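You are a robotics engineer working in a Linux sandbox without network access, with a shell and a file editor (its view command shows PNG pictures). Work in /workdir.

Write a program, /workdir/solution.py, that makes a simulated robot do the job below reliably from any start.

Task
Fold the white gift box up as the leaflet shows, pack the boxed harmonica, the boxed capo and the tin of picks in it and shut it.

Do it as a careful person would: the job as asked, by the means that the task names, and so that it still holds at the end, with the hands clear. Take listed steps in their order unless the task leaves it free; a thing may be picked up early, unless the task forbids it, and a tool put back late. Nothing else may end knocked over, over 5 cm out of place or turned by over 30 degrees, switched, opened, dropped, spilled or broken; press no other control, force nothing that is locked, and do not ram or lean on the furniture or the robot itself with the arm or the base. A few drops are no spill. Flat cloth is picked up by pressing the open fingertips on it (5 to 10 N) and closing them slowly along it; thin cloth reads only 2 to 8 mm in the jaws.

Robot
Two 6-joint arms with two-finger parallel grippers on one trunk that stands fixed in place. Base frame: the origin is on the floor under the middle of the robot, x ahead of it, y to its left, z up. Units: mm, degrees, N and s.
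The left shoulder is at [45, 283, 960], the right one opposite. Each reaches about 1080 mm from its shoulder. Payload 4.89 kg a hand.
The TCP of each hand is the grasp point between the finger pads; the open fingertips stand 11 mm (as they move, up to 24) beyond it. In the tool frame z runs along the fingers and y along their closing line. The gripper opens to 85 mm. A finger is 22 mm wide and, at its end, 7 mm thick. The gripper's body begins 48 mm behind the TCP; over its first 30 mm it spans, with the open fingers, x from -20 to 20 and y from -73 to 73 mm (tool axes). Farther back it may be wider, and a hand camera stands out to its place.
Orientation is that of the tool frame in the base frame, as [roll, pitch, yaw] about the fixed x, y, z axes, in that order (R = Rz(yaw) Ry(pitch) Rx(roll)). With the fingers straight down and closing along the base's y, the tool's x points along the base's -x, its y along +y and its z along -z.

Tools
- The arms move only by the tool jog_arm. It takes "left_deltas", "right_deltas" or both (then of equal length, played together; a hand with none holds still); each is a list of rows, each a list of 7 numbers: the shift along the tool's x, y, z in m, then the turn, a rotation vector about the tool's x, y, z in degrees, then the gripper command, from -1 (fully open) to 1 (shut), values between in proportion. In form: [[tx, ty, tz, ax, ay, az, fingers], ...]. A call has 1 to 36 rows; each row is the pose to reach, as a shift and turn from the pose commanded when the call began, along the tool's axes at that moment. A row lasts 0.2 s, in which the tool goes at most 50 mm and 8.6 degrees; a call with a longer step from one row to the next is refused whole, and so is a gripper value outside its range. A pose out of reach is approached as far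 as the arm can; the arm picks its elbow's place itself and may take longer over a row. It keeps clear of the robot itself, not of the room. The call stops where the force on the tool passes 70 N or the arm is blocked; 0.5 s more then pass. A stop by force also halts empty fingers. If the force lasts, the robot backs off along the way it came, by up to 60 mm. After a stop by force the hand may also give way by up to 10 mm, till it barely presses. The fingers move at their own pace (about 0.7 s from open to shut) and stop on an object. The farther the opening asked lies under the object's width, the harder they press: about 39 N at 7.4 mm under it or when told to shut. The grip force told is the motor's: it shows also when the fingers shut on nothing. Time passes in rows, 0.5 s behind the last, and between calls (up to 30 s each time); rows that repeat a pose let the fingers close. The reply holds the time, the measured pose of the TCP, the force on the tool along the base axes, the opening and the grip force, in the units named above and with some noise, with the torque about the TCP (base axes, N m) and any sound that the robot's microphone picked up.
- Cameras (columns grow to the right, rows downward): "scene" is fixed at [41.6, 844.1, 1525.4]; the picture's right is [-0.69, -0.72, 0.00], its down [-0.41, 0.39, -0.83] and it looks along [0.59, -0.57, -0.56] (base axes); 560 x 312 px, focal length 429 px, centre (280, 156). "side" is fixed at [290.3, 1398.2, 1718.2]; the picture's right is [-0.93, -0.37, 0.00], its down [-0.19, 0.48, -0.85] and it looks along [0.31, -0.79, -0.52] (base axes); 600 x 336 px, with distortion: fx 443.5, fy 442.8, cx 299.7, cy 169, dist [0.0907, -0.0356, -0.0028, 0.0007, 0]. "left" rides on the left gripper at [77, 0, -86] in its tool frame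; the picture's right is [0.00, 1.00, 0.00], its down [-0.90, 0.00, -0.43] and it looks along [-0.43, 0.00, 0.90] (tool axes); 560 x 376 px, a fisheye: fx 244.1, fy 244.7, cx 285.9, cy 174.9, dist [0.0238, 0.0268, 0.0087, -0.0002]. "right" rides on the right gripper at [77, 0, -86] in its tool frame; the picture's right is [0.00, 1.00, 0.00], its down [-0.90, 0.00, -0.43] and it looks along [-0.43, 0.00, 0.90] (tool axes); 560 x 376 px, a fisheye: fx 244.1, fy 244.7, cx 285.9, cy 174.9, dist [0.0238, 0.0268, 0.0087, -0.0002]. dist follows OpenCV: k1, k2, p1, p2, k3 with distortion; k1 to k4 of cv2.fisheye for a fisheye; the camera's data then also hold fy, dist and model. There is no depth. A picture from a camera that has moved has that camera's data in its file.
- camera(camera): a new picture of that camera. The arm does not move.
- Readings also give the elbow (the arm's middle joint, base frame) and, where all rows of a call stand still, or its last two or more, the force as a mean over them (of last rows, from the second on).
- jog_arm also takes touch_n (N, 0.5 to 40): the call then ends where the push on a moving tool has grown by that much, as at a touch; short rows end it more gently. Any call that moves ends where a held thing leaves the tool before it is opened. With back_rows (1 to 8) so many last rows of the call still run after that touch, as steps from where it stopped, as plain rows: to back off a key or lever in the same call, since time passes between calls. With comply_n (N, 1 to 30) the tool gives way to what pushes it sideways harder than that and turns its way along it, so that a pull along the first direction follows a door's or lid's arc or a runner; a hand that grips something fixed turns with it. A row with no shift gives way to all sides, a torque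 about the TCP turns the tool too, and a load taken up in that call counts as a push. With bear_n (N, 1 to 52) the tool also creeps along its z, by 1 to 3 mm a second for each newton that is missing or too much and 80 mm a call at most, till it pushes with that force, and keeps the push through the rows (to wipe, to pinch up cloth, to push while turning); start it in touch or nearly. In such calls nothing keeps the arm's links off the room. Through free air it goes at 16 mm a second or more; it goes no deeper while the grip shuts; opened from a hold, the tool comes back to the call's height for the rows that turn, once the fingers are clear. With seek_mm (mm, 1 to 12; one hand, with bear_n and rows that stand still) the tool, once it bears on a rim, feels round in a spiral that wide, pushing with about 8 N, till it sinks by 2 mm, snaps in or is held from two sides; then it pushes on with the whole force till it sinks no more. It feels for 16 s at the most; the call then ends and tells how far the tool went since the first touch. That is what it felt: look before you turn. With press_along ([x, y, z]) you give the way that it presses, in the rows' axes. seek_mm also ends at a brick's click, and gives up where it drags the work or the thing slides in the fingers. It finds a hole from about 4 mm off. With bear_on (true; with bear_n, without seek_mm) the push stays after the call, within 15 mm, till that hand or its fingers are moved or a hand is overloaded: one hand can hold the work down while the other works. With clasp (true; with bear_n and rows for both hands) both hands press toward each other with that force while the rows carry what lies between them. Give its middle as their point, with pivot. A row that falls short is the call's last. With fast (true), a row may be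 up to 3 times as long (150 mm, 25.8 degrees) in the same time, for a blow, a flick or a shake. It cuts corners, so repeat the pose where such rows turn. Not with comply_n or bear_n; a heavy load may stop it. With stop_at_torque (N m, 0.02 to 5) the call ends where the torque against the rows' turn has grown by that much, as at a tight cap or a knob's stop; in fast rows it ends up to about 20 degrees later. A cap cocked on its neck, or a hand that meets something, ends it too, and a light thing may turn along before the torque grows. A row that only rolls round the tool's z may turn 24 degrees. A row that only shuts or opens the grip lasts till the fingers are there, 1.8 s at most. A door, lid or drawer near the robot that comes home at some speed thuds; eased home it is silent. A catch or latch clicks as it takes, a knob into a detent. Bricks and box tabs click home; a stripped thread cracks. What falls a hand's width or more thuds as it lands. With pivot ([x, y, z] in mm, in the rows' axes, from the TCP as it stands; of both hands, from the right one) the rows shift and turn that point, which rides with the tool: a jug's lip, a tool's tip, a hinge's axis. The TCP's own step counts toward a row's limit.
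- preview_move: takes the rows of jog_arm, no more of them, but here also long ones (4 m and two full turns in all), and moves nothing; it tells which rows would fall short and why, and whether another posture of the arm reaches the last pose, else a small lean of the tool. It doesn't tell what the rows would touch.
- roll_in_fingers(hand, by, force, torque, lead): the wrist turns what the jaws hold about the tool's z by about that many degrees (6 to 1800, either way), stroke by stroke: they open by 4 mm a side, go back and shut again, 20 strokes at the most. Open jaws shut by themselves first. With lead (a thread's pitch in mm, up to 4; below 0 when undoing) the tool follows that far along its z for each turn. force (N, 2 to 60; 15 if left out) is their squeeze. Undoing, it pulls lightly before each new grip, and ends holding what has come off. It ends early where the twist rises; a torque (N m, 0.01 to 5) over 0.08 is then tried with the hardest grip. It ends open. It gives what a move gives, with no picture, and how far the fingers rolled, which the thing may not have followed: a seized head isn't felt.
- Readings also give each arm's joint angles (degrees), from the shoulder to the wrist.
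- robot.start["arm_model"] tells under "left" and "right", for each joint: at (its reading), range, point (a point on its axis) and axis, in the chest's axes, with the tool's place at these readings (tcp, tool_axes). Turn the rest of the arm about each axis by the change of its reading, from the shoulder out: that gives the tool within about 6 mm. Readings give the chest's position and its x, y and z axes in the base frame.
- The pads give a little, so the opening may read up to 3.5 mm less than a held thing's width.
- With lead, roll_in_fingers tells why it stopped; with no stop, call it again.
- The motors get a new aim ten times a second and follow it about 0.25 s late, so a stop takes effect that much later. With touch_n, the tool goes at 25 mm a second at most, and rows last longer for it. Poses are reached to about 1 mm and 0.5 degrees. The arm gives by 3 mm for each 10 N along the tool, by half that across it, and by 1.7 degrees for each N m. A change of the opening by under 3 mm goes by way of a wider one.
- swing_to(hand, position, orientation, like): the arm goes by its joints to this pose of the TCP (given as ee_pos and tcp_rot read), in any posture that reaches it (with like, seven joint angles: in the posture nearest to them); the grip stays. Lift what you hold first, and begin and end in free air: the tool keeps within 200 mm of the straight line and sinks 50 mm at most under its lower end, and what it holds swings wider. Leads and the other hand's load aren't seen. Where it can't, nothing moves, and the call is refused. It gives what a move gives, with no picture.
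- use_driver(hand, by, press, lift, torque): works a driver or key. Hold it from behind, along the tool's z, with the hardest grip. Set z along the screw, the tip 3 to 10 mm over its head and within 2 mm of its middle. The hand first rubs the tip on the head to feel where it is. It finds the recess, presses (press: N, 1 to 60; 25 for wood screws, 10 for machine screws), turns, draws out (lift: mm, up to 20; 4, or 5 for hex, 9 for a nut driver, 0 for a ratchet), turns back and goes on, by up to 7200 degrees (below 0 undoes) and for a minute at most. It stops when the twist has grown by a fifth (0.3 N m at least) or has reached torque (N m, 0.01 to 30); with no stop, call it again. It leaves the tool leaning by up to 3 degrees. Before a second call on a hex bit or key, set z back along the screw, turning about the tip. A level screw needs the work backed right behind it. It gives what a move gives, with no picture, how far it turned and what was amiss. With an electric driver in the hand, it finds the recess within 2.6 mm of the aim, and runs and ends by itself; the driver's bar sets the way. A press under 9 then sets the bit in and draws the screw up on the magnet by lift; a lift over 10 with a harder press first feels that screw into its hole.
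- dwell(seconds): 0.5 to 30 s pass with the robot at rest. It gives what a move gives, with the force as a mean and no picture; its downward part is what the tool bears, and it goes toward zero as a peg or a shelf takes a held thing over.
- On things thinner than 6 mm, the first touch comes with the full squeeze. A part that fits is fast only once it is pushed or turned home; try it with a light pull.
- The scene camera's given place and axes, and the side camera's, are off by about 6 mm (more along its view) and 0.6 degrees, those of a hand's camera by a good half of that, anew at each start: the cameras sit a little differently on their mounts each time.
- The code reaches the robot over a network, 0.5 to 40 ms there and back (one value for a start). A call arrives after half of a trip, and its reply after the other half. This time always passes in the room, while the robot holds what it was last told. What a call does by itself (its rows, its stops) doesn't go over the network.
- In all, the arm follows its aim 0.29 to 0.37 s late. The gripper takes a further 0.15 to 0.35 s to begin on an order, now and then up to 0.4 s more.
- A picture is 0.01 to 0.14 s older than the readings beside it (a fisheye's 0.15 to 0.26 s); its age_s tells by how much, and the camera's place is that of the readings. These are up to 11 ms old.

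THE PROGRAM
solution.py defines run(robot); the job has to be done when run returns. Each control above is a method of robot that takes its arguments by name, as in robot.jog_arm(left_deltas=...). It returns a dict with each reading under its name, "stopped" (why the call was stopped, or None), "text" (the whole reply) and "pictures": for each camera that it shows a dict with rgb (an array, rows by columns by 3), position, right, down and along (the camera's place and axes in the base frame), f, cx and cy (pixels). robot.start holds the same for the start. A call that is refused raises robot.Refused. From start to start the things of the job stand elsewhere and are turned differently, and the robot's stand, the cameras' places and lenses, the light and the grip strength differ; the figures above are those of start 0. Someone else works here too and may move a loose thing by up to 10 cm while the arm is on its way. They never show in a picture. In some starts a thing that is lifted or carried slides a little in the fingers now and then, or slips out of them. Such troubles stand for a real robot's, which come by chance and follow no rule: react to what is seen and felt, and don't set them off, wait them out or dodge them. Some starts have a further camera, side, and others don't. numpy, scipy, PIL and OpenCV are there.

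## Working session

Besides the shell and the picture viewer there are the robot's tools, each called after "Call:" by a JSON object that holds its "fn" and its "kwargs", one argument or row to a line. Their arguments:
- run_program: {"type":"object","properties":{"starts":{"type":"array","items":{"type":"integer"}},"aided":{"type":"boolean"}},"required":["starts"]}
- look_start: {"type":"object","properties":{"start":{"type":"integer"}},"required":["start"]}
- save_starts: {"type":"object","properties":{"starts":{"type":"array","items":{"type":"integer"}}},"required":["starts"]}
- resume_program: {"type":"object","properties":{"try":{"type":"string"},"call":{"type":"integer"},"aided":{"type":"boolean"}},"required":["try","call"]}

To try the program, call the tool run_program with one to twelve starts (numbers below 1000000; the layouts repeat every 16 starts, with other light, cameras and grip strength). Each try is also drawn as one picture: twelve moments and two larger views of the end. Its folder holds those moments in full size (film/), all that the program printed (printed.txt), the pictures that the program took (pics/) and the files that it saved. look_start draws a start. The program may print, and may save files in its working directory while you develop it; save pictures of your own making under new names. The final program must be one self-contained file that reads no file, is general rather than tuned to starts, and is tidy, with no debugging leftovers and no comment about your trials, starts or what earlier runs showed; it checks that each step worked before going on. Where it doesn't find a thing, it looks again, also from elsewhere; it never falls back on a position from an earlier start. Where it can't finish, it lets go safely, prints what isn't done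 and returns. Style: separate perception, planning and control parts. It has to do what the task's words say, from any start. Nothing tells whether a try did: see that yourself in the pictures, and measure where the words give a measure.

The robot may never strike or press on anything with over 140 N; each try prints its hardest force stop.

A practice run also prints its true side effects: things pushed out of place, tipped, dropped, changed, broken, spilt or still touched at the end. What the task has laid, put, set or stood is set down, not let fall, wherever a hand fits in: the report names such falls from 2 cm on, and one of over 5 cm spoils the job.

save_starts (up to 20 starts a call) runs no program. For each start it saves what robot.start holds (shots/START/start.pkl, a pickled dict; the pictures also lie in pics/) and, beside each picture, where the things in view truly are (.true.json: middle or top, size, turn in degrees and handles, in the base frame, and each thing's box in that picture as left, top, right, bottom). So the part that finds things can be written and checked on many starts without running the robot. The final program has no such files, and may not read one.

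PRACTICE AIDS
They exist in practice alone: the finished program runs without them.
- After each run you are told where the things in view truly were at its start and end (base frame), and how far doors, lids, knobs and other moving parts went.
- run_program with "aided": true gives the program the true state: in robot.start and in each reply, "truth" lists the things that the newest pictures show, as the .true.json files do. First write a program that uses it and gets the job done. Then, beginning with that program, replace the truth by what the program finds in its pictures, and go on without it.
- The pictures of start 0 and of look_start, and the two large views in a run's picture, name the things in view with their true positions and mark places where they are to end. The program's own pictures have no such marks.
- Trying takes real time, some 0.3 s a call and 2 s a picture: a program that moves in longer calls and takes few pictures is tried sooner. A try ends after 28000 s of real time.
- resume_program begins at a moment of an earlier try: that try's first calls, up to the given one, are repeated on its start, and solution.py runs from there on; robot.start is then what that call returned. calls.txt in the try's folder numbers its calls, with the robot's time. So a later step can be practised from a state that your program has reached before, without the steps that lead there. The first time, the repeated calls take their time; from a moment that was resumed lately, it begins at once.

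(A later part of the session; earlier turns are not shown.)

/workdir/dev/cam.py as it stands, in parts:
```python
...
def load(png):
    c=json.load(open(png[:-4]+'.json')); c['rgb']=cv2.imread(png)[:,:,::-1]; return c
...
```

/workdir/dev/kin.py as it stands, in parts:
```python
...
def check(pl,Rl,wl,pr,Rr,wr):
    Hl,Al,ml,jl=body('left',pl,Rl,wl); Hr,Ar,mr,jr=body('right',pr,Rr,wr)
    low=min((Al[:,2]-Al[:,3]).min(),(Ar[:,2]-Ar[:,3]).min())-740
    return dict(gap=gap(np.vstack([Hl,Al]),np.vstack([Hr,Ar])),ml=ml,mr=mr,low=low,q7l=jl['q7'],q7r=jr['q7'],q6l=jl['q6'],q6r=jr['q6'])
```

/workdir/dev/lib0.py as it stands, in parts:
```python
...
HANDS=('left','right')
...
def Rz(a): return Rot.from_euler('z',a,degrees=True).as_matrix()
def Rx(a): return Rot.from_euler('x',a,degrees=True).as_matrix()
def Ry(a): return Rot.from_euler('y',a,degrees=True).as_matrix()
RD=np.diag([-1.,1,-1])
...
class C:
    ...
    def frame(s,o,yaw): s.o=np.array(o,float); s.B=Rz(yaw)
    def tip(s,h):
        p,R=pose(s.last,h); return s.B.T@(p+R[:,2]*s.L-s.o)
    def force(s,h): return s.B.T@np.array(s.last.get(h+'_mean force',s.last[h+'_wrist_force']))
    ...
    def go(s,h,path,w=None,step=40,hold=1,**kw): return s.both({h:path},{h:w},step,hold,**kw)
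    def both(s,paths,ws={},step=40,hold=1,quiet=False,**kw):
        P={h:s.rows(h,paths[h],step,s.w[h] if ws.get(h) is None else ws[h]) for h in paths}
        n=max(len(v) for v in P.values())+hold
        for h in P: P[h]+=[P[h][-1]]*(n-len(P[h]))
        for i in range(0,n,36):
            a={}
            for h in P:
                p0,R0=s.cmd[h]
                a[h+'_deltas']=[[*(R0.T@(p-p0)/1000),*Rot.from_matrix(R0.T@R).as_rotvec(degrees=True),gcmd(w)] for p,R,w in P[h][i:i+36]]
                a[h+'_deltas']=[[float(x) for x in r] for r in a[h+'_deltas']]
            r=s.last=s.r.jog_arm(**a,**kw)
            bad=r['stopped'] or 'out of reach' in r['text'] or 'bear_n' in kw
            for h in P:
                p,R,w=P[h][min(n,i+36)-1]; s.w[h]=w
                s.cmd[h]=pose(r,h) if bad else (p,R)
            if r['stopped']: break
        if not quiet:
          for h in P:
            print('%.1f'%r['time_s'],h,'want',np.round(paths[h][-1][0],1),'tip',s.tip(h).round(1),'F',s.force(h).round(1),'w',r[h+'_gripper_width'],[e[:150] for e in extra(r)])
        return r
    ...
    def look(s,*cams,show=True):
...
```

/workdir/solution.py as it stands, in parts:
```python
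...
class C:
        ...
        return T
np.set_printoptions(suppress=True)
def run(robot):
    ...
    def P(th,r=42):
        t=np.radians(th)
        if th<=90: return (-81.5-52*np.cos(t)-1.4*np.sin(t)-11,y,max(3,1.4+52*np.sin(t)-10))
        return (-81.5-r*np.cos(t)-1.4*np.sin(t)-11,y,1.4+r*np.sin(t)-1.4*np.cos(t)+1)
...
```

```bash
cd /workdir; sed -n '/^def run/,$p' runs/014_start3/solution.py; sed -n '/^def run/,$p' runs/015_start3/solution.py | head -30; cut -c1-200 runs/015_start3/printed.txt | head -24
```

```text
def run(robot):
    c=C(robot,(757.5,-102,740),1.65)
    R=Rx(10)@Rz(90)@RD
    y=25
    x=-133-6.5-5
    c.go('right',[((x-3,y,8),R),((x,y,8),R)])
    c.go('right',[((x,y,-5),R)],touch_n=3,step=5,hold=0)
    z=c.tip('right')[2]+.2
    x+=9
    for k in range(5):
        c.go('right',[((x,y,z),R)],hold=3); f=c.force('right')
        if f[0]<-13: break
        x+=(14+f[0])*.45
    c.go('right',[((x+52*(1-np.cos(t)),y,z+52*np.sin(t)),R) for t in np.radians(np.arange(4,41,4))],hold=3); T=c.look('right')
    if T['white gift box left side']['now']<10: return
    def P(th,r=44):
        t=np.radians(th)
        if th<=90: return (-81.5-52*np.cos(t)-1.4*np.sin(t)-7,y,max(1,1.4+52*np.sin(t)-4))
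        return (-81.5-r*np.cos(t)-1.4*np.sin(t)-7,y,1.4+r*np.sin(t)-1.4*np.cos(t)+2)
    def arc(a,b,hold=3):
        n=int(abs(b-a)/10)+1
        c.go('right',[(P(t),R) for t in np.linspace(a,b,n+1)],hold=hold); c.look('right')
    arc(50,93); c.dwell(1); c.dwell(5); c.dwell(25)
    arc(93,30); 
    for k in range(3): arc(30,93); arc(93,30)
    arc(30,125); c.dwell(1); c.dwell(20); arc(125,55)
    arc(55,137); arc(137,65); c.look('scene','side','left')
def run(robot):
    c=C(robot,(758.7,-102,740),1.65)
    R=Rx(10)@Rz(90)@RD
    y=25
    def P(th,r=42):
        t=np.radians(th)
        if th<=90: return (-81.5-52*np.cos(t)-1.4*np.sin(t)-6.5,y,max(3,1.4+52*np.sin(t)-10))
        return (-81.5-r*np.cos(t)-1.4*np.sin(t)-6.5,y,1.4+r*np.sin(t)-1.4*np.cos(t)+2)
    def arc(a,b,hold=3):
        n=int(abs(b-a)/10)+1
        c.both({'right':[(P(t),R) for t in np.linspace(a,b,n+1)]},hold=hold,quiet=True); T=c.look('right',show=False)
        print(b,c.tip('right').round(1),c.force('right').round(2),T['white gift box left side']['now'])
    c.go('right',[((-132,y,30),R),((-142,y,18),R),((-146,y,4),R)])
    arc(10,60);arc(60,93); c.dwell(1); c.dwell(5); c.dwell(25)
    arc(93,30); 
    for k in range(3): arc(30,93); arc(93,30)
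    arc(30,125); c.dwell(1); c.dwell(20); arc(125,55)
    arc(55,137); arc(137,65); c.look('scene','side','left')
20.9 right want [-146   25    4] tip [-143.1   25.9    4.4] F [ 0.5 -0.5  0.4] w 0.0 []
60 [-117.    25.6   40.3] [-15.11  -1.9   13.78] 53.5
93 [-84.4  25.7  49.6] [-2.99 -0.87  9.45] 93.4
dwell 27.3 [([11.2, 29.9, 8.6], [4.16, 1.59, 29.03]), ([-84.3, 25.7, 49.5], [-2.94, -0.56, 9.4])] []
dwell 32.8 [([11.1, 29.9, 8.6], [3.97, 1.44, 29.11]), ([-84.1, 25.7, 49.5], [-2.56, -0.79, 9.32])] []
dwell 58.4 [([11.0, 29.9, 8.6], [3.68, 1.28, 29.24]), ([-84.1, 25.7, 49.5], [-2.15, -0.67, 8.95])] []
30 [-134.9   25.4   19.7] [-13.92   0.54   8.07] 24.3
93 [-84.2  25.5  49.4] [-2.7   1.23 10.04] 93.7
30 [-135.1   25.3   18.4] [-15.39  -0.44   8.06] 22.9
93 [-84.1  25.3  49.5] [-2.88 -0.76 11.17] 93.7
30 [-135.1   25.    19.5] [-11.73  -1.17   6.93] 23.8
93 [-84.4  25.2  49.3] [-2.86  0.54 10.15] 93.3
30 [-134.5   25.4   19.9] [-15.44  -1.35   8.67] 24.4
125 [-61.5  24.6  41.7] [0.56 1.48 7.06] 122.8
dwell 83.3 [([11.4, 29.8, 8.6], [4.53, 0.83, 29.2]), ([-61.5, 24.6, 41.6], [0.84, 1.59, 6.62])] []
dwell 103.9 [([11.0, 29.7, 8.6], [3.94, 0.83, 29.28]), ([-61.5, 24.3, 41.3], [0.8, 1.12, 6.3])] []
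55 [-117.2   24.4   41.8] [-12.01  -5.77  22.2 ] 60.3
137 [-55.6  24.7  35.6] [-0.01  0.55  3.94] 133.8
65 [-108.2   24.6   37.8] [-0.42  0.14 -0.35] 76.1
   truth {'left side': 76.1} [([760.0, -102.0, 741.0], 2.0, 0)]
```

```bash
cd /workdir
python3 - <<'E'
s=open('/workdir/dev/lib0.py').read()
s=s.replace("""        for i in range(0,n,36):
            a={}""","""        worst={}
        for k in list(range(0,n,2))+[n-1]:
            q=[P[h][k] if h in P else (*s.cmd[h],s.w[h]) for h in HANDS]
            d=check(*q[0],*q[1])
            for key in ('gap','ml','mr','low'): worst[key]=min(worst.get(key,1e9),round(d[key]))
        if min(worst.values())<12: print('  !!',worst)
        if worst['gap']<-3 or worst['low']<0: raise RuntimeError('collision')
        for i in range(0,n,36):
            a={}""")
s=s.replace("np.set_printoptions(suppress=True)","""    def sync(s,*cams):
        T=s.look(*cams,show=False); b=T.get('white gift box')
        print('   truth',{n[15:]:t['now'] for n,t in T.items() if 'now' in t and abs(t['now'])>.5},b and (b['centre'],b['yaw'],b['tilt']))
        if b: s.frame((*b['centre'][:2],740),b['yaw'])
np.set_printoptions(suppress=True)
A=lambda *a: np.array(a,float)
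UP=A(0,0,1)
def cs(d): return np.cos(np.radians(d)),np.sin(np.radians(d))
def hold(c,h,p,R,n=45,via=[]):
    p=A(*p)
    c.both({h:via+[(p+50*UP,R),(p+12*UP,R)]},{h:0},quiet=True)
    c.both({h:[(p-6*UP,R)]},touch_n=3,step=6,hold=0,quiet=True)
    c.go(h,[(c.tip(h),R)],hold=16,bear_n=n,bear_on=True,press_along=list(R.T@-UP))
def edge_lift(c,h,H,u,L,R,F=14,hs=11,top=44,via=[]):
    H=A(*H); u=A(*u); p=H+u*(L+hs+5); p[2]=0
    c.both({h:via+[(p+40*UP,R),(p+9*UP,R)]},{h:0},quiet=True)
    c.both({h:[(p-3*UP,R)]},touch_n=3,step=4,hold=0,quiet=True)
    p[2]=c.tip(h)[2]+.2; p-=u*(5+F*.3)
    for k in range(5):
        c.go(h,[(p,R)],hold=3); f=c.force(h)@u
        if f>F-1.5: break
        p=p-u*(F-f)*.4
    path=[(p-u*L*(1-cs(t)[0])+UP*L*cs(t)[1],R) for t in np.arange(4,top+1,4)]
    c.go(h,path,hold=3)
    c.both({h:[(path[-1][0]+u*(F*.45+6)-UP*3,R),(p+u*(F*.45+8)+UP*10,R)]},quiet=True)
""")
open('/workdir/dev/lib0.py','w').write(s)
E
cat > dev/mk <<'E'
#!/bin/bash
cd /workdir; cat dev/kin.py dev/lib0.py dev/${1:-e1}.py > solution.py; python3 -c "import solution"
E
chmod +x dev/mk
cat > dev/e1.py <<'E'
RH=Rx(-35)@Rz(-90)@RD
def wall_tip(H,u,L,th,hs=11,r=42):
    co,si=cs(th)
    if th<=90: return A(*H)+A(*u)*((L-1.5)*co+1.4*si+hs)+UP*max(3,L*si-10)
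    return A(*H)+A(*u)*(r*co+1.4*si+hs)+UP*(r*si-1.4*co+1)
def side(c,s):
    R=Rx(20)@Ry(-5 if s>0 else 0)@RD
    H=(81.5*s,5,1.4); u=(s,0,0)
    edge_lift(c,'right',H,u,51.2,R,via=[(A(s*150,5,110),R)])
    c.sync('right','left')
    c.go('right',[(wall_tip(H,u,51.2,0)+A(*u)*4,R)]+[(wall_tip(H,u,51.2,t),R) for t in list(range(10,131,10))+[137]],hold=4)
    c.sync('right','left')
    c.go('right',[(wall_tip(H,u,51.2,t),R) for t in range(130,59,-10)]+[(A(s*125,5,110),R)])
    c.sync('right','left')
def run(robot):
    c=C(robot,(755,-102,740),1.65)
    hold(c,'left',(0,30,6),RH,via=[(A(0,100,150),RH)])
    side(c,-1); side(c,1)
    c.look('scene','side')
E
dev/mk
```

```text
(no output)
```

Call:
{"fn": "run_program", "kwargs": {
  "starts": [3],
  "aided": true
}}

```text
start 3: the program crashed; ended at 0 s after 0 calls; force stops 0; side effects: none; picture: runs/017_start3/film.png
truly, at the start (base frame, mm): white gift box middle [755.0, -102.0, 741.0], turned 2.0 degrees; boxed harmonica middle [786.0, 318.0, 750.0], turned -90.0 degrees; white gift box inside top [755.0, -100.0, 743.0], turned 2.0 degrees; boxed capo middle [643.0, -340.0, 749.0], turned 12.0 degrees; tin of picks middle [680.0, 300.0, 748.0], turned 13.0 degrees; white gift box lid flap middle [746.0, 223.0, 741.0], turned to -0.0 degrees (shut 90.0, open 0.0); white gift box lid middle [749.0, 119.0, 741.0], turned to 0.0 degrees (shut 90.0, open 0.0); white gift box left lid wing middle [651.0, 120.0, 741.0], turned to 0.0 degrees (shut 90.0, open 0.0); white gift box left front ear middle [650.0, -217.0, 741.0], turned to -0.0 degrees (shut 90.0, open 0.0); white gift box right lid wing middle [846.0, 125.0, 741.0], turned to 0.0 degrees (shut 90.0, open 0.0); white gift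 box wall top middle [759.0, -245.0, 741.0], turned to -0.0 degrees (shut 90.0, open 0.0); white gift box inner wall middle [760.0, -274.0, 741.0], turned to -0.0 degrees (shut 90.0, open 0.0); white gift box front wall middle [758.0, -215.0, 741.0], turned to -0.0 degrees (shut 90.0, open 0.0); white gift box left side middle [647.0, -105.0, 741.0], turned to -0.0 degrees (shut 90.0, open 0.0); white gift box back wall middle [752.0, 11.0, 741.0], turned to -0.0 degrees (shut 90.0, open 0.0); white gift box left back ear middle [644.0, 8.0, 741.0], turned to 0.0 degrees (shut 90.0, open 0.0)
truly, at the end (base frame, mm): white gift box middle [755.0, -102.0, 741.0], turned 2.0 degrees; boxed harmonica middle [786.0, 318.0, 750.0], turned -90.0 degrees; white gift box inside top [755.0, -100.0, 743.0], turned 2.0 degrees; boxed capo middle [643.0, -340.0, 749.0], turned 12.0 degrees; tin of picks middle [680.0, 300.0, 748.0], turned 13.0 degrees; white gift box lid flap middle [746.0, 223.0, 741.0], turned to -0.0 degrees (shut 90.0, open 0.0); white gift box lid middle [749.0, 119.0, 741.0], turned to 0.0 degrees (shut 90.0, open 0.0); white gift box left lid wing middle [651.0, 120.0, 741.0], turned to 0.0 degrees (shut 90.0, open 0.0); white gift box left front ear middle [650.0, -217.0, 741.0], turned to -0.0 degrees (shut 90.0, open 0.0); white gift box right lid wing middle [846.0, 125.0, 741.0], turned to 0.0 degrees (shut 90.0, open 0.0); white gift box wall top middle [759.0, -245.0, 741.0], turned to -0.0 degrees (shut 90.0, open 0.0); white gift box inner wall middle [760.0, -274.0, 741.0], turned to -0.0 degrees (shut 90.0, open 0.0); white gift box front wall middle [758.0, -215.0, 741.0], turned to -0.0 degrees (shut 90.0, open 0.0); white gift box left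 side middle [647.0, -105.0, 741.0], turned to -0.0 degrees (shut 90.0, open 0.0); white gift box back wall middle [752.0, 11.0, 741.0], turned to -0.0 degrees (shut 90.0, open 0.0); white gift box left back ear middle [644.0, 8.0, 741.0], turned to 0.0 degrees (shut 90.0, open 0.0)
truly, parts that move: white gift box lid flap turns from 90 (shut) to 0 (open) degrees: -0 at the start, -0 to -0 on the way, -0 at the end; white gift box lid turns from 90 (shut) to 0 (open) degrees: 0 at the start, 0 to 0 on the way, 0 at the end; white gift box left lid wing turns from 90 (shut) to 0 (open) degrees: 0 at the start, 0 to 0 on the way, 0 at the end; white gift box left front ear turns from 90 (shut) to 0 (open) degrees: -0 at the start, -0 to -0 on the way, -0 at the end; white gift box right lid wing turns from 90 (shut) to 0 (open) degrees: 0 at the start, 0 to 0 on the way, 0 at the end; white gift box wall top turns from 90 (shut) to 0 (open) degrees: -0 at the start, -0 to -0 on the way, -0 at the end; white gift box inner wall turns from 90 (shut) to 0 (open) degrees: -0 at the start, -0 to -0 on the way, -0 at the end; white gift box front wall turns from 90 (shut) to 0 (open) degrees: -0 at the start, -0 to -0 on the way, -0 at the end
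Traceback (most recent call last):
  File "solution.py", line 132, in run
    hold(c,'left',(0,30,6),RH,via=[(A(0,100,150),RH)])
    ^^^^
NameError: name 'hold' is not defined
```

```bash
cd /workdir; ls runs | tail -3; grep -n "set_printoptions\|def hold\|def sync\|worst=" dev/lib0.py dev/e1.py; tail -5 dev/lib0.py | cut -c1-120
```

```text
015_start3
016_start3
017_start3
dev/lib0.py:38:        worst={}
            if isinstance(tr,dict): tr=tr['things']
            for t in tr: T[t['name']]=t
        s.T=T
        if show: print('   truth',{n[15:]:t['now'] for n,t in T.items() if 'now' in t and abs(t['now'])>.5},[(T[n]['cent
        return T
```

```bash
cd /workdir; cat >> dev/lib0.py <<'E'
    def sync(s,*cams):
        T=s.look(*cams,show=False); b=T.get('white gift box')
        print('   truth',{n[15:]:t['now'] for n,t in T.items() if 'now' in t and abs(t['now'])>.5},b and (b['centre'],b['yaw'],b['tilt']))
        if b: s.frame((*b['centre'][:2],740),b['yaw'])
np.set_printoptions(suppress=True)
A=lambda *a: np.array(a,float)
UP=A(0,0,1)
def cs(d): return np.cos(np.radians(d)),np.sin(np.radians(d))
def hold(c,h,p,R,n=45,via=[]):
    p=A(*p)
    c.both({h:via+[(p+50*UP,R),(p+12*UP,R)]},{h:0},quiet=True)
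    c.both({h:[(p-6*UP,R)]},touch_n=3,step=6,hold=0,quiet=True)
    c.go(h,[(c.tip(h),R)],hold=16,bear_n=n,bear_on=True,press_along=[float(x) for x in R.T@-UP])
def edge_lift(c,h,H,u,L,R,F=14,hs=11,top=44,via=[]):
    H=A(*H); u=A(*u); p=H+u*(L+hs+5); p[2]=0
    c.both({h:via+[(p+40*UP,R),(p+9*UP,R)]},{h:0},quiet=True)
    c.both({h:[(p-3*UP,R)]},touch_n=3,step=4,hold=0,quiet=True)
    p[2]=c.tip(h)[2]+.2; p-=u*(5+F*.3)
    for k in range(5):
        c.go(h,[(p,R)],hold=3); f=c.force(h)@u
        if f>F-1.5: break
        p=p-u*(F-f)*.4
    path=[(p-u*L*(1-cs(t)[0])+UP*L*cs(t)[1],R) for t in np.arange(4,top+1,4)]
    c.go(h,path,hold=3)
    c.both({h:[(path[-1][0]+u*(F*.45+6)-UP*3,R),(p+u*(F*.45+8)+UP*10,R)]},quiet=True)
E
cat > dev/mock.py <<'E'
# dry run: no physics, catches slips of the pen and hand-to-hand clearance
import sys,pickle,numpy as np,runpy
from scipy.spatial.transform import Rotation as Rot
class Mock:
    class Refused(Exception): pass
    def __init__(s,st): s.start=st; s.s={k:v for k,v in st.items() if k!='pictures'}
    def jog_arm(s,**k):
        r=dict(s.s); r['text']=''; r['stopped']=None
        for h in ('left','right'):
            d=k.get(h+'_deltas')
            if d:
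                assert len(d)<=36
                a=np.array([[0]*6]+[x[:6] for x in d]); assert np.linalg.norm(np.diff(a[:,:3],axis=0),axis=1).max()<=.05
                R=Rot.from_euler('xyz',r[h+'_tcp_rot'],degrees=True)
                r[h+'_ee_pos']=list(np.array(r[h+'_ee_pos'])+R.apply(d[-1][:3])*1000)
                r[h+'_tcp_rot']=list((R*Rot.from_rotvec(d[-1][3:6],degrees=True)).as_euler('xyz',degrees=True))
                r[h+'_gripper_width']=(1-d[-1][6])*42.5
        s.s=r; return r
    def dwell(s,seconds): return s.s
    def camera(s,camera): return dict(truth=[],pictures=s.start['pictures'])
if __name__=='__main__':
    runpy.run_path('/workdir/solution.py')['run'](Mock(pickle.load(open('/workdir/shots/3/start.pkl','rb'))))
E
cat > dev/mk <<'E'
#!/bin/bash
cd /workdir; cat dev/kin.py dev/lib0.py dev/${1:-e1}.py > solution.py; python3 dev/mock.py 2>&1 | grep -v "want\|truth" | tail -${2:-12}
E
dev/mk
```

```text
(no output)
```

Call:
{"fn": "run_program", "kwargs": {
  "starts": [3],
  "aided": true
}}

```text
start 3: the program ran to its end; ended at 46 s after 31 calls; force stops 0; side effects: fan box is still touched; picture: runs/018_start3/film.png
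truly, at the start (base frame, mm): white gift box middle [755.0, -102.0, 741.0], turned 2.0 degrees; boxed harmonica middle [786.0, 318.0, 750.0], turned -90.0 degrees; white gift box inside top [755.0, -100.0, 743.0], turned 2.0 degrees; boxed capo middle [643.0, -340.0, 749.0], turned 12.0 degrees; tin of picks middle [680.0, 300.0, 748.0], turned 13.0 degrees; white gift box lid flap middle [746.0, 223.0, 741.0], turned to -0.0 degrees (shut 90.0, open 0.0); white gift box lid middle [749.0, 119.0, 741.0], turned to 0.0 degrees (shut 90.0, open 0.0); white gift box left lid wing middle [651.0, 120.0, 741.0], turned to 0.0 degrees (shut 90.0, open 0.0); white gift box left front ear middle [650.0, -217.0, 741.0], turned to -0.0 degrees (shut 90.0, open 0.0); white gift box right lid wing middle [846.0, 125.0, 741.0], turned to 0.0 degrees (shut 90.0, open 0.0); white gift box wall top middle [759.0, -245.0, 741.0], turned to -0.0 degrees (shut 90.0, open 0.0); white gift box inner wall middle [760.0, -274.0, 741.0], turned to -0.0 degrees (shut 90.0, open 0.0); white gift box front wall middle [758.0, -215.0, 741.0], turned to -0.0 degrees (shut 90.0, open 0.0); white gift box left side middle [647.0, -105.0, 741.0], turned to -0.0 degrees (shut 90.0, open 0.0); white gift box back wall middle [752.0, 11.0, 741.0], turned to -0.0 degrees (shut 90.0, open 0.0); white gift box left back ear middle [644.0, 8.0, 741.0], turned to 0.0 degrees (shut 90.0, open 0.0)
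truly, at the end (base frame, mm): white gift box middle [757.0, -102.0, 741.0], turned 1.0 degrees; boxed harmonica middle [786.0, 318.0, 750.0], turned -90.0 degrees; white gift box inside top [757.0, -101.0, 743.0], turned 1.0 degrees; boxed capo middle [643.0, -340.0, 749.0], turned 12.0 degrees; white gift box back wall middle [754.0, 11.0, 741.0], turned to 0.3 degrees (shut 90.0, open 0.0); white gift box right side middle [847.0, -100.0, 767.0], turned to 71.0 degrees (shut 90.0, open 0.0); white gift box left side middle [667.0, -104.0, 767.0], turned to 71.0 degrees (shut 90.0, open 0.0); white gift box right back ear middle [845.0, 12.0, 766.0], turned to -0.9 degrees (shut 90.0, open 0.0); white gift box left back ear middle [664.0, 8.0, 766.0], turned to -1.4 degrees (shut 90.0, open 0.0); white gift box right front ear middle [850.0, -213.0, 766.0], turned to -0.9 degrees (shut 90.0, open 0.0); white gift box front wall middle [760.0, -216.0, 742.0], turned to 0.0 degrees (shut 90.0, open 0.0); white gift box lid middle [752.0, 119.0, 742.0], turned to -0.3 degrees (shut 90.0, open 0.0); white gift box left front ear middle [669.0, -217.0, 766.0], turned to -1.4 degrees (shut 90.0, open 0.0); box leaflet middle [1052.0, -22.0, 873.0], turned -74.0 degrees; white gift box wall top middle [760.0, -245.0, 742.0], turned to -0.0 degrees (shut 90.0, open 0.0); white gift box right lid wing middle [849.0, 125.0, 742.0], turned to -0.0 degrees (shut 90.0, open 0.0)
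truly, parts that move: white gift box lid flap turns from 90 (shut) to 0 (open) degrees: -0 at the start, -0 to -0 on the way, -0 at the end; white gift box lid turns from 90 (shut) to 0 (open) degrees: 0 at the start, -0.3 to 0 on the way, -0.3 at the end; white gift box left lid wing turns from 90 (shut) to 0 (open) degrees: 0 at the start, 0 to 0 on the way, 0 at the end; white gift box left front ear turns from 90 (shut) to 0 (open) degrees: -0 at the start, -1.4 to -0 on the way, -1.4 at the end; white gift box right lid wing turns from 90 (shut) to 0 (open) degrees: 0 at the start, 0 to 0 on the way, -0 at the end; white gift box wall top turns from 90 (shut) to 0 (open) degrees: -0 at the start, -0 to -0 on the way, -0 at the end; white gift box inner wall turns from 90 (shut) to 0 (open) degrees: -0 at the start, -0 to -0 on the way, -0 at the end; white gift box front wall turns from 90 (shut) to 0 (open) degrees: -0 at the start, -0 to 0.3 on the way, 0 at the end
9.5 left want [ 1.  30.7  9.3] tip [ 1.1 30.7  8.6] F [-11.4   3.6  41.2] w 0.0 []
15.9 right want [-139.5    5.     1.3] tip [-143.2    4.     1.4] F [-13.6  -3.4   3.8] w 0.0 []
19.4 right want [-125.1    5.    36.9] tip [-127.5    5.2   38.4] F [-10.2  -3.9   4.3] w 0.0 []
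   truth {'left side': 17.7} ([758.0, -102.0, 741.0], 2.0, 0)
25.1 right want [-62.7   5.   32.1] tip [-63.5   6.3  33.3] F [-4.2 -0.8  2. ] w 0.0 []
   truth {'left side': 135.0, 'left back ear': -1.3, 'left front ear': -1.3} ([758.0, -102.0, 741.0], 2.0, 0)
28.1 right want [-125.    5.  110.] tip [-126.7    5.7  111. ] F [ 0.5 -0.4  1. ] w 0.0 []
   truth {'left side': 71.0, 'left back ear': -1.4, 'left front ear': -1.4} ([758.0, -102.0, 741.0], 2.0, 0)
33.9 right want [139.5   5.    2.2] tip [144.5   5.4   4.7] F [17.   2.5  0.8] w 0.0 []
37.4 right want [125.1   5.   37.8] tip [128.1   5.3  40.4] F [8.8 1.5 3.2] w 0.0 []
   truth {'right side': 19.4, 'left side': 71.0, 'left back ear': -1.4, 'left front ear': -1.4} ([757.0, -102.0, 741.0], 1.0, 0)
43.1 right want [62.7  5.  32.1] tip [64.6  5.2 32.8] F [4.8 0.7 1.2] w 0.0 []
   truth {'right side': 134.7, 'right back ear': -0.8, 'left side': 71.0, 'left back ear': -1.4, 'right front ear': -0.8, 'left front ear': -1.4} ([757.0, -102.0, 741.0], 1.0, 0)
46.0 right want [125.   5. 110.] tip [124.7   4.7 109.5] F [0.4 0.5 0. ] w 0.0 []
   truth {'right side': 71.0, 'left side': 71.0, 'right back ear': -0.9, 'left back ear': -1.4, 'right front ear': -0.9, 'left front ear': -1.4} ([757.0, -102.0, 741.0], 1.0, 0)
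   truth {'right side': 71.0, 'left side': 71.0, 'right back ear': -0.9, 'left back ear': -1.4, 'right front ear': -0.9, 'left front ear': -1.4} [([757.0, -102.0, 741.0], 1.0, 0)]
```

```bash
cd /workdir; tail -3 runs/018_start3/calls.txt; cp dev/e1.py dev/s1_sides.py; cat >> dev/lib0.py <<'E'
def against(P,n,R,w=0):
    """tip place at which the finger ends just touch the plane (P, outward n)"""
    m=R.T@n
    return P+n*(11*abs(m[0])+(w/2+6.5)*abs(m[1]))
def tl(w): return 11+57*(np.sqrt(1-(w/114-.1045)**2)-.766)
E
cat > dev/e1.py <<'E'
def ear_tip(s,e,phi,R,r=38):
    co,si=cs(phi); d=A(-s*si,e*co,0); n=A(s*co,e*si,0); m=R.T@n
    return A(s*81.5,e*83,8)+d*r+n*(1.4+11*abs(m[0])+9*abs(m[1]))
def ear(c,h,s,e):
    R=Rx(-8*e)@RD
    p=A(s*125,e*118,8)
    c.go(h,[(p+UP*100,R),(p,R)]+[(ear_tip(s,e,t,R),R) for t in range(0,161,16)],hold=4)
    c.sync(h,'left' if h=='right' else 'right')
    q=A(s*15,e*50,12)
    c.go(h,[(ear_tip(s,e,160,R)+A(-s*10,0,0),R),(ear_tip(s,e,160,R)+A(-s*10,0,85),R)])
    c.sync(h,'left' if h=='right' else 'right')
def front(c):
    R=Rx(3)@Rz(90)@RD
    edge_lift(c,'right',(0,-86.5,1.4),(0,-1,0),109.5,R,F=7,top=44,via=[(A(0,-200,120),R)])
    c.sync('right','left')
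def run(robot):
    c=C(robot,(757,-102,740),1.2)
    ear(c,'right',1,-1); ear(c,'right',-1,-1)
    front(c)
    c.look('scene','side')
E
dev/mk
```

```text
29 46.0 s camera
30 46.1 s camera
31 46.1 s camera
```

Call:
{"fn": "resume_program", "kwargs": {
  "try": "runs/018_start3",
  "call": 29,
  "aided": true
}}

```text
start 3: the program ran to its end; ended at 71 s after 21 calls; force stops 0; side effects: fan box is still touched; picture: runs/019_start3/film.png
truly, at the start (base frame, mm): white gift box middle [755.0, -102.0, 741.0], turned 2.0 degrees; boxed harmonica middle [786.0, 318.0, 750.0], turned -90.0 degrees; white gift box inside top [755.0, -100.0, 743.0], turned 2.0 degrees; boxed capo middle [643.0, -340.0, 749.0], turned 12.0 degrees; tin of picks middle [680.0, 300.0, 748.0], turned 13.0 degrees; white gift box lid flap middle [746.0, 223.0, 741.0], turned to -0.0 degrees (shut 90.0, open 0.0); white gift box lid middle [749.0, 119.0, 741.0], turned to 0.0 degrees (shut 90.0, open 0.0); white gift box left lid wing middle [651.0, 120.0, 741.0], turned to 0.0 degrees (shut 90.0, open 0.0); white gift box left front ear middle [650.0, -217.0, 741.0], turned to -0.0 degrees (shut 90.0, open 0.0); white gift box right lid wing middle [846.0, 125.0, 741.0], turned to 0.0 degrees (shut 90.0, open 0.0); white gift box wall top middle [759.0, -245.0, 741.0], turned to -0.0 degrees (shut 90.0, open 0.0); white gift box inner wall middle [760.0, -274.0, 741.0], turned to -0.0 degrees (shut 90.0, open 0.0); white gift box front wall middle [758.0, -215.0, 741.0], turned to -0.0 degrees (shut 90.0, open 0.0); white gift box left side middle [647.0, -105.0, 741.0], turned to -0.0 degrees (shut 90.0, open 0.0); white gift box back wall middle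 [752.0, 11.0, 741.0], turned to -0.0 degrees (shut 90.0, open 0.0); white gift box left back ear middle [644.0, 8.0, 741.0], turned to 0.0 degrees (shut 90.0, open 0.0)
truly, at the end (base frame, mm): white gift box middle [759.0, -102.0, 741.0], turned 2.0 degrees; boxed harmonica middle [786.0, 318.0, 750.0], turned -90.0 degrees; boxed capo middle [643.0, -340.0, 749.0], turned 12.0 degrees; tin of picks middle [680.0, 300.0, 748.0], turned 13.0 degrees; white gift box inner wall middle [765.0, -274.0, 743.0], turned to 0.5 degrees (shut 90.0, open 0.0); white gift box back wall middle [755.0, 12.0, 742.0], turned to 0.5 degrees (shut 90.0, open 0.0); white gift box wall top middle [764.0, -245.0, 743.0], turned to 0.3 degrees (shut 90.0, open 0.0); white gift box left side middle [666.0, -105.0, 766.0], turned to 65.7 degrees (shut 90.0, open 0.0); white gift box right side middle [853.0, -98.0, 765.0], turned to 61.6 degrees (shut 90.0, open 0.0); white gift box front wall middle [763.0, -215.0, 742.0], turned to 1.0 degrees (shut 90.0, open 0.0); white gift box left back ear middle [662.0, 8.0, 765.0], turned to -1.3 degrees (shut 90.0, open 0.0); white gift box right back ear middle [849.0, 14.0, 764.0], turned to -0.8 degrees (shut 90.0, open 0.0); white gift box right front ear middle [830.0, -187.0, 779.0], turned to 81.6 degrees (shut 90.0, open 0.0); white gift box left front ear middle [696.0, -190.0, 778.0], turned to 83.6 degrees (shut 90.0, open 0.0); white gift box lid middle [751.0, 120.0, 742.0], turned to -0.6 degrees (shut 90.0, open 0.0); white gift box right lid wing middle [849.0, 126.0, 742.0], turned to -0.0 degrees (shut 90.0, open 0.0)
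truly, parts that move: white gift box lid flap turns from 90 (shut) to 0 (open) degrees: -0 at the start, -0 to -0 on the way, -0 at the end; white gift box lid turns from 90 (shut) to 0 (open) degrees: 0 at the start, -0.6 to 0 on the way, -0.6 at the end; white gift box left lid wing turns from 90 (shut) to 0 (open) degrees: 0 at the start, 0 to 0 on the way, 0 at the end; white gift box left front ear turns from 90 (shut) to 0 (open) degrees: -0 at the start, -1.4 to 158.1 on the way, 83.6 at the end; white gift box right lid wing turns from 90 (shut) to 0 (open) degrees: 0 at the start, 0 to 0 on the way, -0 at the end; white gift box wall top turns from 90 (shut) to 0 (open) degrees: -0 at the start, -0 to 0.6 on the way, 0.3 at the end; white gift box inner wall turns from 90 (shut) to 0 (open) degrees: -0 at the start, -0 to 0.5 on the way, 0.5 at the end; white gift box front wall turns from 90 (shut) to 0 (open) degrees: -0 at the start, -0 to 1 on the way, 1 at the end
50.9 right want [ 54.6 -52.3   8. ] tip [ 54.4 -52.3   7.3] F [-0.7  0.   0.1] w 0.0 []
   truth {'right front ear': 154.2, 'right side': 67.9, 'left side': 71.0, 'left back ear': -1.3, 'right back ear': -0.9, 'left front ear': -1.4} ([757.0, -102.0, 741.0], 1.0, 0)
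52.6 right want [ 44.6 -52.3  93. ] tip [ 43.6 -51.2  93.4] F [-0.3  0.  -0.4] w 0.0 []
   truth {'right front ear': 81.7, 'left side': 71.0, 'right side': 61.6, 'left back ear': -1.3, 'right back ear': -0.9, 'left front ear': -1.4} ([757.0, -102.0, 741.0], 1.0, 0)
57.9 right want [-54.6 -52.3   8. ] tip [-53.9 -51.7   9.2] F [ 0.4 -0.6  0.2] w 0.0 []
   truth {'left front ear': 158.1, 'left side': 70.1, 'right side': 61.6, 'wall top': 0.6, 'left back ear': -1.3, 'right back ear': -0.9, 'right front ear': 81.7} ([759.0, -102.0, 741.0], 2.0, 0)
59.6 right want [-44.6 -52.3  93. ] tip [-43.6 -50.5  94.7] F [ 0.3 -0.4 -0.1] w 0.0 []
   truth {'left front ear': 83.7, 'left side': 65.7, 'right side': 61.6, 'left back ear': -1.3, 'right back ear': -0.8, 'right front ear': 81.7, 'wall top': 0.6} ([759.0, -102.0, 741.0], 2.0, 0)
66.4 right want [   0.  -204.9    0.5] tip [  -0.1 -207.8    0.3] F [-2.5 -7.1  0.6] w 0.0 []
69.8 right want [   0.  -174.2   76.6] tip [   0.1 -173.3   76.7] F [ 0.1 -0.   0.2] w 0.0 []
   truth {'left side': 65.7, 'right side': 61.6, 'front wall': 1.0, 'left back ear': -1.3, 'right back ear': -0.8, 'right front ear': 81.6, 'left front ear': 83.6, 'lid': -0.6} ([759.0, -102.0, 741.0], 2.0, 0)
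   truth {'left side': 65.7, 'right side': 61.6, 'front wall': 1.0, 'left back ear': -1.3, 'right back ear': -0.8, 'right front ear': 81.6, 'left front ear': 83.6, 'lid': -0.6} [([759.0, -102.0, 741.0], 2.0, 0)]
```

```bash
cd /workdir; cp dev/e1.py dev/s2_ears.py; cat runs/019_start3/calls.txt | tail -22 | tr '\n' ';'; cat > dev/e1.py <<'E'
def ang(c):
    T=c.look('right',show=False); return [T.get('white gift box '+n,{}).get('now') for n in ('front wall','wall top','inner wall')]
def run(robot):
    c=C(robot,(759,-102,740),1.9); h='right'
    R=Rz(90)@RD; u=A(0,-1,0); L=109.5; F=11
    p=A(0,-212,0)
    c.both({h:[(A(0,-200,120),R),(p+40*UP,R),(p+9*UP,R)]},{h:0},quiet=True)
    c.both({h:[(p-3*UP,R)]},touch_n=3,step=4,hold=0,quiet=True)
    p[2]=c.tip(h)[2]+.2; p-=u*(5+F*.3)
    for k in range(5):
        c.go(h,[(p,R)],hold=3); f=c.force(h)@u
        if f>F-1.5: break
        p=p-u*(F-f)*.4
    for t in (2,4,7,10,14,18,24,30,37,44):
        q=p-u*L*(1-cs(t)[0])+UP*L*cs(t)[1]
        c.both({h:[(q,R)]},hold=3,quiet=True); print(t,c.tip(h).round(1),c.force(h).round(1),ang(c))
    c.go(h,[(q+u*15-3*UP,R),(p+u*12+UP*20,R)]); print(ang(c))
E
dev/mk e1 1
```

```text
29 46.0 s camera;30 50.9 s jog_arm;31 50.9 s camera;32 51.0 s camera;33 52.6 s jog_arm;34 52.6 s camera;35 52.6 s camera;36 57.9 s jog_arm;37 57.9 s camera;38 57.9 s camera;39 59.6 s jog_arm;40 59.6 s camera;41 59.6 s camera;42 63.5 s jog_arm;43 65.0 s jog_arm;44 66.4 s jog_arm;45 69.8 s jog_arm;46 71.3 s jog_arm;47 71.3 s camera;48 71.3 s camera;49 71.4 s camera;50 71.4 s camera;[None, None, None]
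```

Call:
{"fn": "resume_program", "kwargs": {
  "try": "runs/019_start3",
  "call": 41,
  "aided": true
}}

```text
start 3: the program ran to its end; ended at 82 s after 25 calls; force stops 0; side effects: fan box is still touched; picture: runs/020_start3/film.png
truly, at the start (base frame, mm): white gift box middle [755.0, -102.0, 741.0], turned 2.0 degrees; boxed harmonica middle [786.0, 318.0, 750.0], turned -90.0 degrees; white gift box inside top [755.0, -100.0, 743.0], turned 2.0 degrees; boxed capo middle [643.0, -340.0, 749.0], turned 12.0 degrees; tin of picks middle [680.0, 300.0, 748.0], turned 13.0 degrees; white gift box lid flap middle [746.0, 223.0, 741.0], turned to -0.0 degrees (shut 90.0, open 0.0); white gift box lid middle [749.0, 119.0, 741.0], turned to 0.0 degrees (shut 90.0, open 0.0); white gift box left lid wing middle [651.0, 120.0, 741.0], turned to 0.0 degrees (shut 90.0, open 0.0); white gift box left front ear middle [650.0, -217.0, 741.0], turned to -0.0 degrees (shut 90.0, open 0.0); white gift box right lid wing middle [846.0, 125.0, 741.0], turned to 0.0 degrees (shut 90.0, open 0.0); white gift box wall top middle [759.0, -245.0, 741.0], turned to -0.0 degrees (shut 90.0, open 0.0); white gift box inner wall middle [760.0, -274.0, 741.0], turned to -0.0 degrees (shut 90.0, open 0.0); white gift box front wall middle [758.0, -215.0, 741.0], turned to -0.0 degrees (shut 90.0, open 0.0); white gift box left side middle [647.0, -105.0, 741.0], turned to -0.0 degrees (shut 90.0, open 0.0); white gift box back wall middle [752.0, 11.0, 741.0], turned to -0.0 degrees (shut 90.0, open 0.0); white gift box left back ear middle [644.0, 8.0, 741.0], turned to 0.0 degrees (shut 90.0, open 0.0)
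truly, at the end (base frame, mm): white gift box middle [759.0, -101.0, 741.0], turned 2.0 degrees; boxed harmonica middle [786.0, 318.0, 750.0], turned -90.0 degrees; white gift box inside top [759.0, -100.0, 743.0], turned 2.0 degrees; boxed capo middle [643.0, -340.0, 749.0], turned 12.0 degrees; tin of picks middle [680.0, 300.0, 748.0], turned 13.0 degrees; white gift box inner wall middle [765.0, -273.0, 756.0], turned to -0.3 degrees (shut 90.0, open 0.0); white gift box back wall middle [755.0, 12.0, 742.0], turned to 0.5 degrees (shut 90.0, open 0.0); white gift box wall top middle [764.0, -243.0, 751.0], turned to -0.7 degrees (shut 90.0, open 0.0); white gift box left side middle [666.0, -104.0, 766.0], turned to 65.7 degrees (shut 90.0, open 0.0); white gift box right side middle [853.0, -98.0, 765.0], turned to 61.6 degrees (shut 90.0, open 0.0); white gift box front wall middle [763.0, -214.0, 746.0], turned to 9.7 degrees (shut 90.0, open 0.0); white gift box left back ear middle [662.0, 8.0, 765.0], turned to -1.3 degrees (shut 90.0, open 0.0); white gift box right back ear middle [849.0, 15.0, 764.0], turned to -0.8 degrees (shut 90.0, open 0.0); white gift box left front ear middle [696.0, -190.0, 778.0], turned to 83.6 degrees (shut 90.0, open 0.0); white gift box right front ear middle [830.0, -186.0, 779.0], turned to 81.6 degrees (shut 90.0, open 0.0); white gift box lid middle [751.0, 120.0, 742.0], turned to -0.5 degrees (shut 90.0, open 0.0)
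truly, parts that move: white gift box lid flap turns from 90 (shut) to 0 (open) degrees: -0 at the start, -0 to -0 on the way, -0 at the end; white gift box lid turns from 90 (shut) to 0 (open) degrees: 0 at the start, -0.5 to 0 on the way, -0.5 at the end; white gift box left lid wing turns from 90 (shut) to 0 (open) degrees: 0 at the start, 0 to 0 on the way, -0 at the end; white gift box left front ear turns from 90 (shut) to 0 (open) degrees: -0 at the start, -1.4 to 158.1 on the way, 83.6 at the end; white gift box right lid wing turns from 90 (shut) to 0 (open) degrees: 0 at the start, 0 to 0 on the way, -0 at the end; white gift box wall top turns from 90 (shut) to 0 (open) degrees: -0 at the start, -0.7 to 12.9 on the way, -0.7 at the end; white gift box inner wall turns from 90 (shut) to 0 (open) degrees: -0 at the start, -0.3 to 11.8 on the way, -0.3 at the end; white gift box front wall turns from 90 (shut) to 0 (open) degrees: -0 at the start, -0 to 33.5 on the way, 9.7 at the end
66.4 right want [   0.  -203.7   -0.1] tip [  -0.4 -207.9    0. ] F [ -1.8 -12.2   0.7] w 0.0 []
2 [  -0.2 -207.6    3.3] [ -2.6 -12.9  -0.2] [1.6, 0.6, 0.3]
4 [  -0.  -207.3    6.9] [ -2.6 -12.7   0.4] [2.5, 1.6, 1.2]
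7 [   0.  -206.3   14.2] [ -1.4 -10.4   1. ] [2.4, 5.6, 5.2]
10 [   0.2 -204.6   20.3] [ -2.4 -10.2   1.5] [3.3, 8.0, 7.6]
14 [   0.2 -203.1   27.4] [-0.7 -8.7  1.5] [6.0, 9.3, 8.7]
18 [   0.3 -200.2   35.1] [-0.4 -7.4  1.5] [8.7, 11.1, 10.4]
24 [   0.1 -195.4   46.7] [ 0.8 -5.3  0.9] [14.3, 12.2, 11.2]
30 [  -0.2 -190.3   56.5] [ 0.8 -4.3  1.3] [19.9, 12.4, 11.3]
37 [  -0.  -182.2   67.6] [-1.1 -4.7  2. ] [26.9, 12.8, 11.7]
44 [  -0.  -173.7   77.2] [-0.7 -3.2  1.6] [33.5, 12.9, 11.8]
82.4 right want [   0.  -215.7   19.9] tip [  -1.5 -214.6   18.9] F [0.4 0.4 0.5] w 0.0 []
[9.7, -0.7, -0.3]
```

```bash
cd /workdir; tail -2 runs/020_start3/calls.txt; cat >> dev/lib0.py <<'E'
def mix(Ra,Rb,f): return Ra@Rot.from_rotvec(Rot.from_matrix(Ra.T@Rb).as_rotvec()*np.clip(f,0,1)).as_matrix()
E
cat > dev/e1.py <<'E'
def run(robot):
    c=C(robot,(759,-101,740),1.9); h='right'
    Ra=Rx(30)@Rz(90)@RD; Rb=RD
    def lift(t):
        co,si=cs(t); edge=A(0,-86.5-107*co,1.4+107*si)
        p=edge+Ra@A(-11*np.sign((Ra.T@A(0,1,0))[0]),0,14); p[2]=max(p[2],7.5); return p
    path=[(A(0,-215,10),Ra),(lift(8)+A(0,-5,0),Ra)]+[(lift(t),Ra) for t in range(10,61,10)]
    c.go(h,path,hold=3); c.sync('right','left')
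    def roll(rho,R,w=0,r=34):
        co,si=cs(rho); a=cs(min(rho,90))
        P=A(0,-86.5+6.8*a[1],54.4+6.8*a[0])+r*A(0,si,co); n=A(0,-co,si)
        return against(P+1.4*n,n,R,w)
    path=[(roll(t,mix(Ra,Rb,(t-10)/70)),mix(Ra,Rb,(t-10)/70)) for t in range(10,81,14)]
    c.go(h,path,hold=3); c.sync('right','left'); c.look('scene','side',show=False)
    def lead(y,z,w): return (A(0,y-w/2-3.2,z-(24-tl(w))),Rb,w)
    c.go(h,[lead(-44,57,w) for w in (0,10,20,30,40,50)],hold=3); c.sync('right','left')
    c.go(h,[lead(-42,z,50) for z in (45,35,24)],hold=3); c.sync('right','left'); c.look('scene','side',show=False)
    c.go(h,[lead(-89+w+3.2,22,w) for w in (42,34,26,18,12)],hold=3); c.sync('right','left')
    c.go(h,[(A(0,-83,22),Rb,6)],hold=4); c.sync('right','left')
    c.go(h,[(A(0,-83,22),Rb,30)],hold=3); c.sync('right','left')
    c.go(h,[(A(0,-83,110),Rb,30)],hold=3); c.sync('right','left'); c.look('scene','side',show=False)
E
dev/mk e1 3
```

```text
65 82.4 s jog_arm
66 82.4 s camera
```

Call:
{"fn": "resume_program", "kwargs": {
  "try": "runs/020_start3",
  "call": 66,
  "aided": true
}}

```text
start 3: the program ran to its end; ended at 103 s after 30 calls; force stops 0; side effects: fan box is still touched; picture: runs/021_start3/film.png
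truly, at the start (base frame, mm): white gift box middle [755.0, -102.0, 741.0], turned 2.0 degrees; boxed harmonica middle [786.0, 318.0, 750.0], turned -90.0 degrees; white gift box inside top [755.0, -100.0, 743.0], turned 2.0 degrees; boxed capo middle [643.0, -340.0, 749.0], turned 12.0 degrees; tin of picks middle [680.0, 300.0, 748.0], turned 13.0 degrees; white gift box lid flap middle [746.0, 223.0, 741.0], turned to -0.0 degrees (shut 90.0, open 0.0); white gift box lid middle [749.0, 119.0, 741.0], turned to 0.0 degrees (shut 90.0, open 0.0); white gift box left lid wing middle [651.0, 120.0, 741.0], turned to 0.0 degrees (shut 90.0, open 0.0); white gift box left front ear middle [650.0, -217.0, 741.0], turned to -0.0 degrees (shut 90.0, open 0.0); white gift box right lid wing middle [846.0, 125.0, 741.0], turned to 0.0 degrees (shut 90.0, open 0.0); white gift box wall top middle [759.0, -245.0, 741.0], turned to -0.0 degrees (shut 90.0, open 0.0); white gift box inner wall middle [760.0, -274.0, 741.0], turned to -0.0 degrees (shut 90.0, open 0.0); white gift box front wall middle [758.0, -215.0, 741.0], turned to -0.0 degrees (shut 90.0, open 0.0); white gift box left side middle [647.0, -105.0, 741.0], turned to -0.0 degrees (shut 90.0, open 0.0); white gift box back wall middle [752.0, 11.0, 741.0], turned to -0.0 degrees (shut 90.0, open 0.0); white gift box left back ear middle [644.0, 8.0, 741.0], turned to 0.0 degrees (shut 90.0, open 0.0)
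truly, at the end (base frame, mm): white gift box middle [759.0, -102.0, 741.0], turned 2.0 degrees; boxed harmonica middle [786.0, 318.0, 750.0], turned -90.0 degrees; white gift box inside top [759.0, -100.0, 743.0], turned 2.0 degrees; boxed capo middle [643.0, -340.0, 749.0], turned 12.0 degrees; white gift box back wall middle [755.0, 12.0, 742.0], turned to 0.5 degrees (shut 90.0, open 0.0); white gift box wall top middle [762.0, -189.0, 792.0], turned to 144.8 degrees (shut 90.0, open 0.0); white gift box right side middle [854.0, -98.0, 764.0], turned to 59.2 degrees (shut 90.0, open 0.0); white gift box left side middle [664.0, -105.0, 764.0], turned to 59.3 degrees (shut 90.0, open 0.0); white gift box front wall middle [762.0, -190.0, 768.0], turned to 86.4 degrees (shut 90.0, open 0.0); white gift box inner wall middle [762.0, -172.0, 767.0], turned to 4.6 degrees (shut 90.0, open 0.0); white gift box right back ear middle [851.0, 14.0, 764.0], turned to -0.8 degrees (shut 90.0, open 0.0); white gift box left back ear middle [660.0, 8.0, 764.0], turned to -1.3 degrees (shut 90.0, open 0.0); white gift box right front ear middle [849.0, -153.0, 768.0], turned to 164.7 degrees (shut 90.0, open 0.0); white gift box left front ear middle [673.0, -159.0, 768.0], turned to 164.7 degrees (shut 90.0, open 0.0); white gift box lid middle [751.0, 120.0, 742.0], turned to -0.6 degrees (shut 90.0, open 0.0); white gift box right lid wing middle [849.0, 126.0, 742.0], turned to -0.0 degrees (shut 90.0, open 0.0)
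truly, parts that move: white gift box lid flap turns from 90 (shut) to 0 (open) degrees: -0 at the start, -0 to -0 on the way, 0 at the end; white gift box lid turns from 90 (shut) to 0 (open) degrees: 0 at the start, -0.6 to 0 on the way, -0.6 at the end; white gift box left lid wing turns from 90 (shut) to 0 (open) degrees: 0 at the start, 0 to 0 on the way, -0 at the end; white gift box left front ear turns from 90 (shut) to 0 (open) degrees: -0 at the start, -0 to 171.6 on the way, 164.7 at the end; white gift box right lid wing turns from 90 (shut) to 0 (open) degrees: 0 at the start, 0 to 0 on the way, -0 at the end; white gift box wall top turns from 90 (shut) to 0 (open) degrees: -0 at the start, -0.7 to 150.7 on the way, 144.8 at the end; white gift box inner wall turns from 90 (shut) to 0 (open) degrees: -0 at the start, -2.2 to 12.8 on the way, 4.6 at the end; white gift box front wall turns from 90 (shut) to 0 (open) degrees: -0 at the start, -0 to 110.7 on the way, 86.4 at the end
1.6, 'left front ear': 83.6, 'left back ear': -1.3, 'right back ear': -0.8} ([759.0, -101.0, 741.0], 2.0, 0)
90.6 right want [  0.  -46.8  64. ] tip [  1.1 -46.3  67.7] F [-0.1 -1.   3.8] w 0.0 []
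   truth {'inner wall': 12.8, 'wall top': 39.4, 'front wall': 105.5, 'right front ear': 135.3, 'left front ear': 136.4, 'right side': 62.0, 'left side': 62.4, 'right back ear': -0.8, 'left back ear': -1.3, 'lid': -0.6} ([759.0, -101.0, 741.0], 2.0, 0)
93.1 right want [  0.  -72.2  54.1] tip [  0.8 -71.4  59.5] F [0.1 0.8 5.2] w 50.0 []
   truth {'wall top': 46.8, 'inner wall': 9.7, 'front wall': 107.6, 'right front ear': 140.4, 'left front ear': 140.6, 'right side': 60.5, 'left side': 60.8, 'right back ear': -0.8, 'left back ear': -1.3, 'lid': -0.6} ([759.0, -101.0, 741.0], 2.0, 0)
95.0 right want [  0.  -70.2  21.1] tip [  1.2 -68.8  26.8] F [-0.2  0.7  4.9] w 50.0 []
   truth {'wall top': 104.1, 'front wall': 110.7, 'inner wall': 8.5, 'right front ear': 171.6, 'left front ear': 171.6, 'right side': 59.8, 'left side': 59.9, 'right back ear': -0.8, 'left back ear': -1.3, 'lid': -0.6} ([759.0, -101.0, 741.0], 2.0, 0)
97.4 right want [  0.  -83.   22.3] tip [  1.  -80.3  27.7] F [-3.8  3.4  7.9] w 19.2 []
   truth {'wall top': 149.6, 'front wall': 87.8, 'inner wall': -1.0, 'right front ear': 164.8, 'left front ear': 164.9, 'right side': 59.2, 'left side': 59.3, 'right back ear': -0.8, 'left back ear': -1.3, 'lid': -0.6} ([759.0, -101.0, 741.0], 2.0, 0)
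99.1 right want [  0. -83.  22.] tip [  1.2 -80.6  27.7] F [-3.1  3.1  8.2] w 18.5 []
   truth {'wall top': 150.7, 'front wall': 87.7, 'inner wall': -2.2, 'back wall': 0.6, 'right front ear': 164.8, 'left front ear': 164.8, 'right side': 59.2, 'left side': 59.3, 'right back ear': -0.8, 'left back ear': -1.3, 'lid': -0.6} ([759.0, -101.0, 741.0], 2.0, 0)
101.4 right want [  0. -83.  22.] tip [  1.3 -80.9  27.6] F [ 0.  -0.2 -0. ] w 30.5 []
   truth {'wall top': 144.8, 'front wall': 86.9, 'inner wall': 4.6, 'right front ear': 164.6, 'left front ear': 164.7, 'right side': 59.2, 'left side': 59.3, 'right back ear': -0.8, 'left back ear': -1.3, 'lid': -0.6} ([759.0, -101.0, 741.0], 2.0, 0)
103.3 right want [  0. -83. 110.] tip [  1.  -82.  110.8] F [-0.3  0.3  0.4] w 30.5 []
   truth {'wall top': 144.8, 'right side': 59.2, 'left side': 59.3, 'front wall': 86.4, 'inner wall': 4.6, 'right back ear': -0.8, 'left back ear': -1.3, 'right front ear': 164.7, 'left front ear': 164.7, 'lid': -0.6} ([759.0, -102.0, 741.0], 2.0, 0)
```

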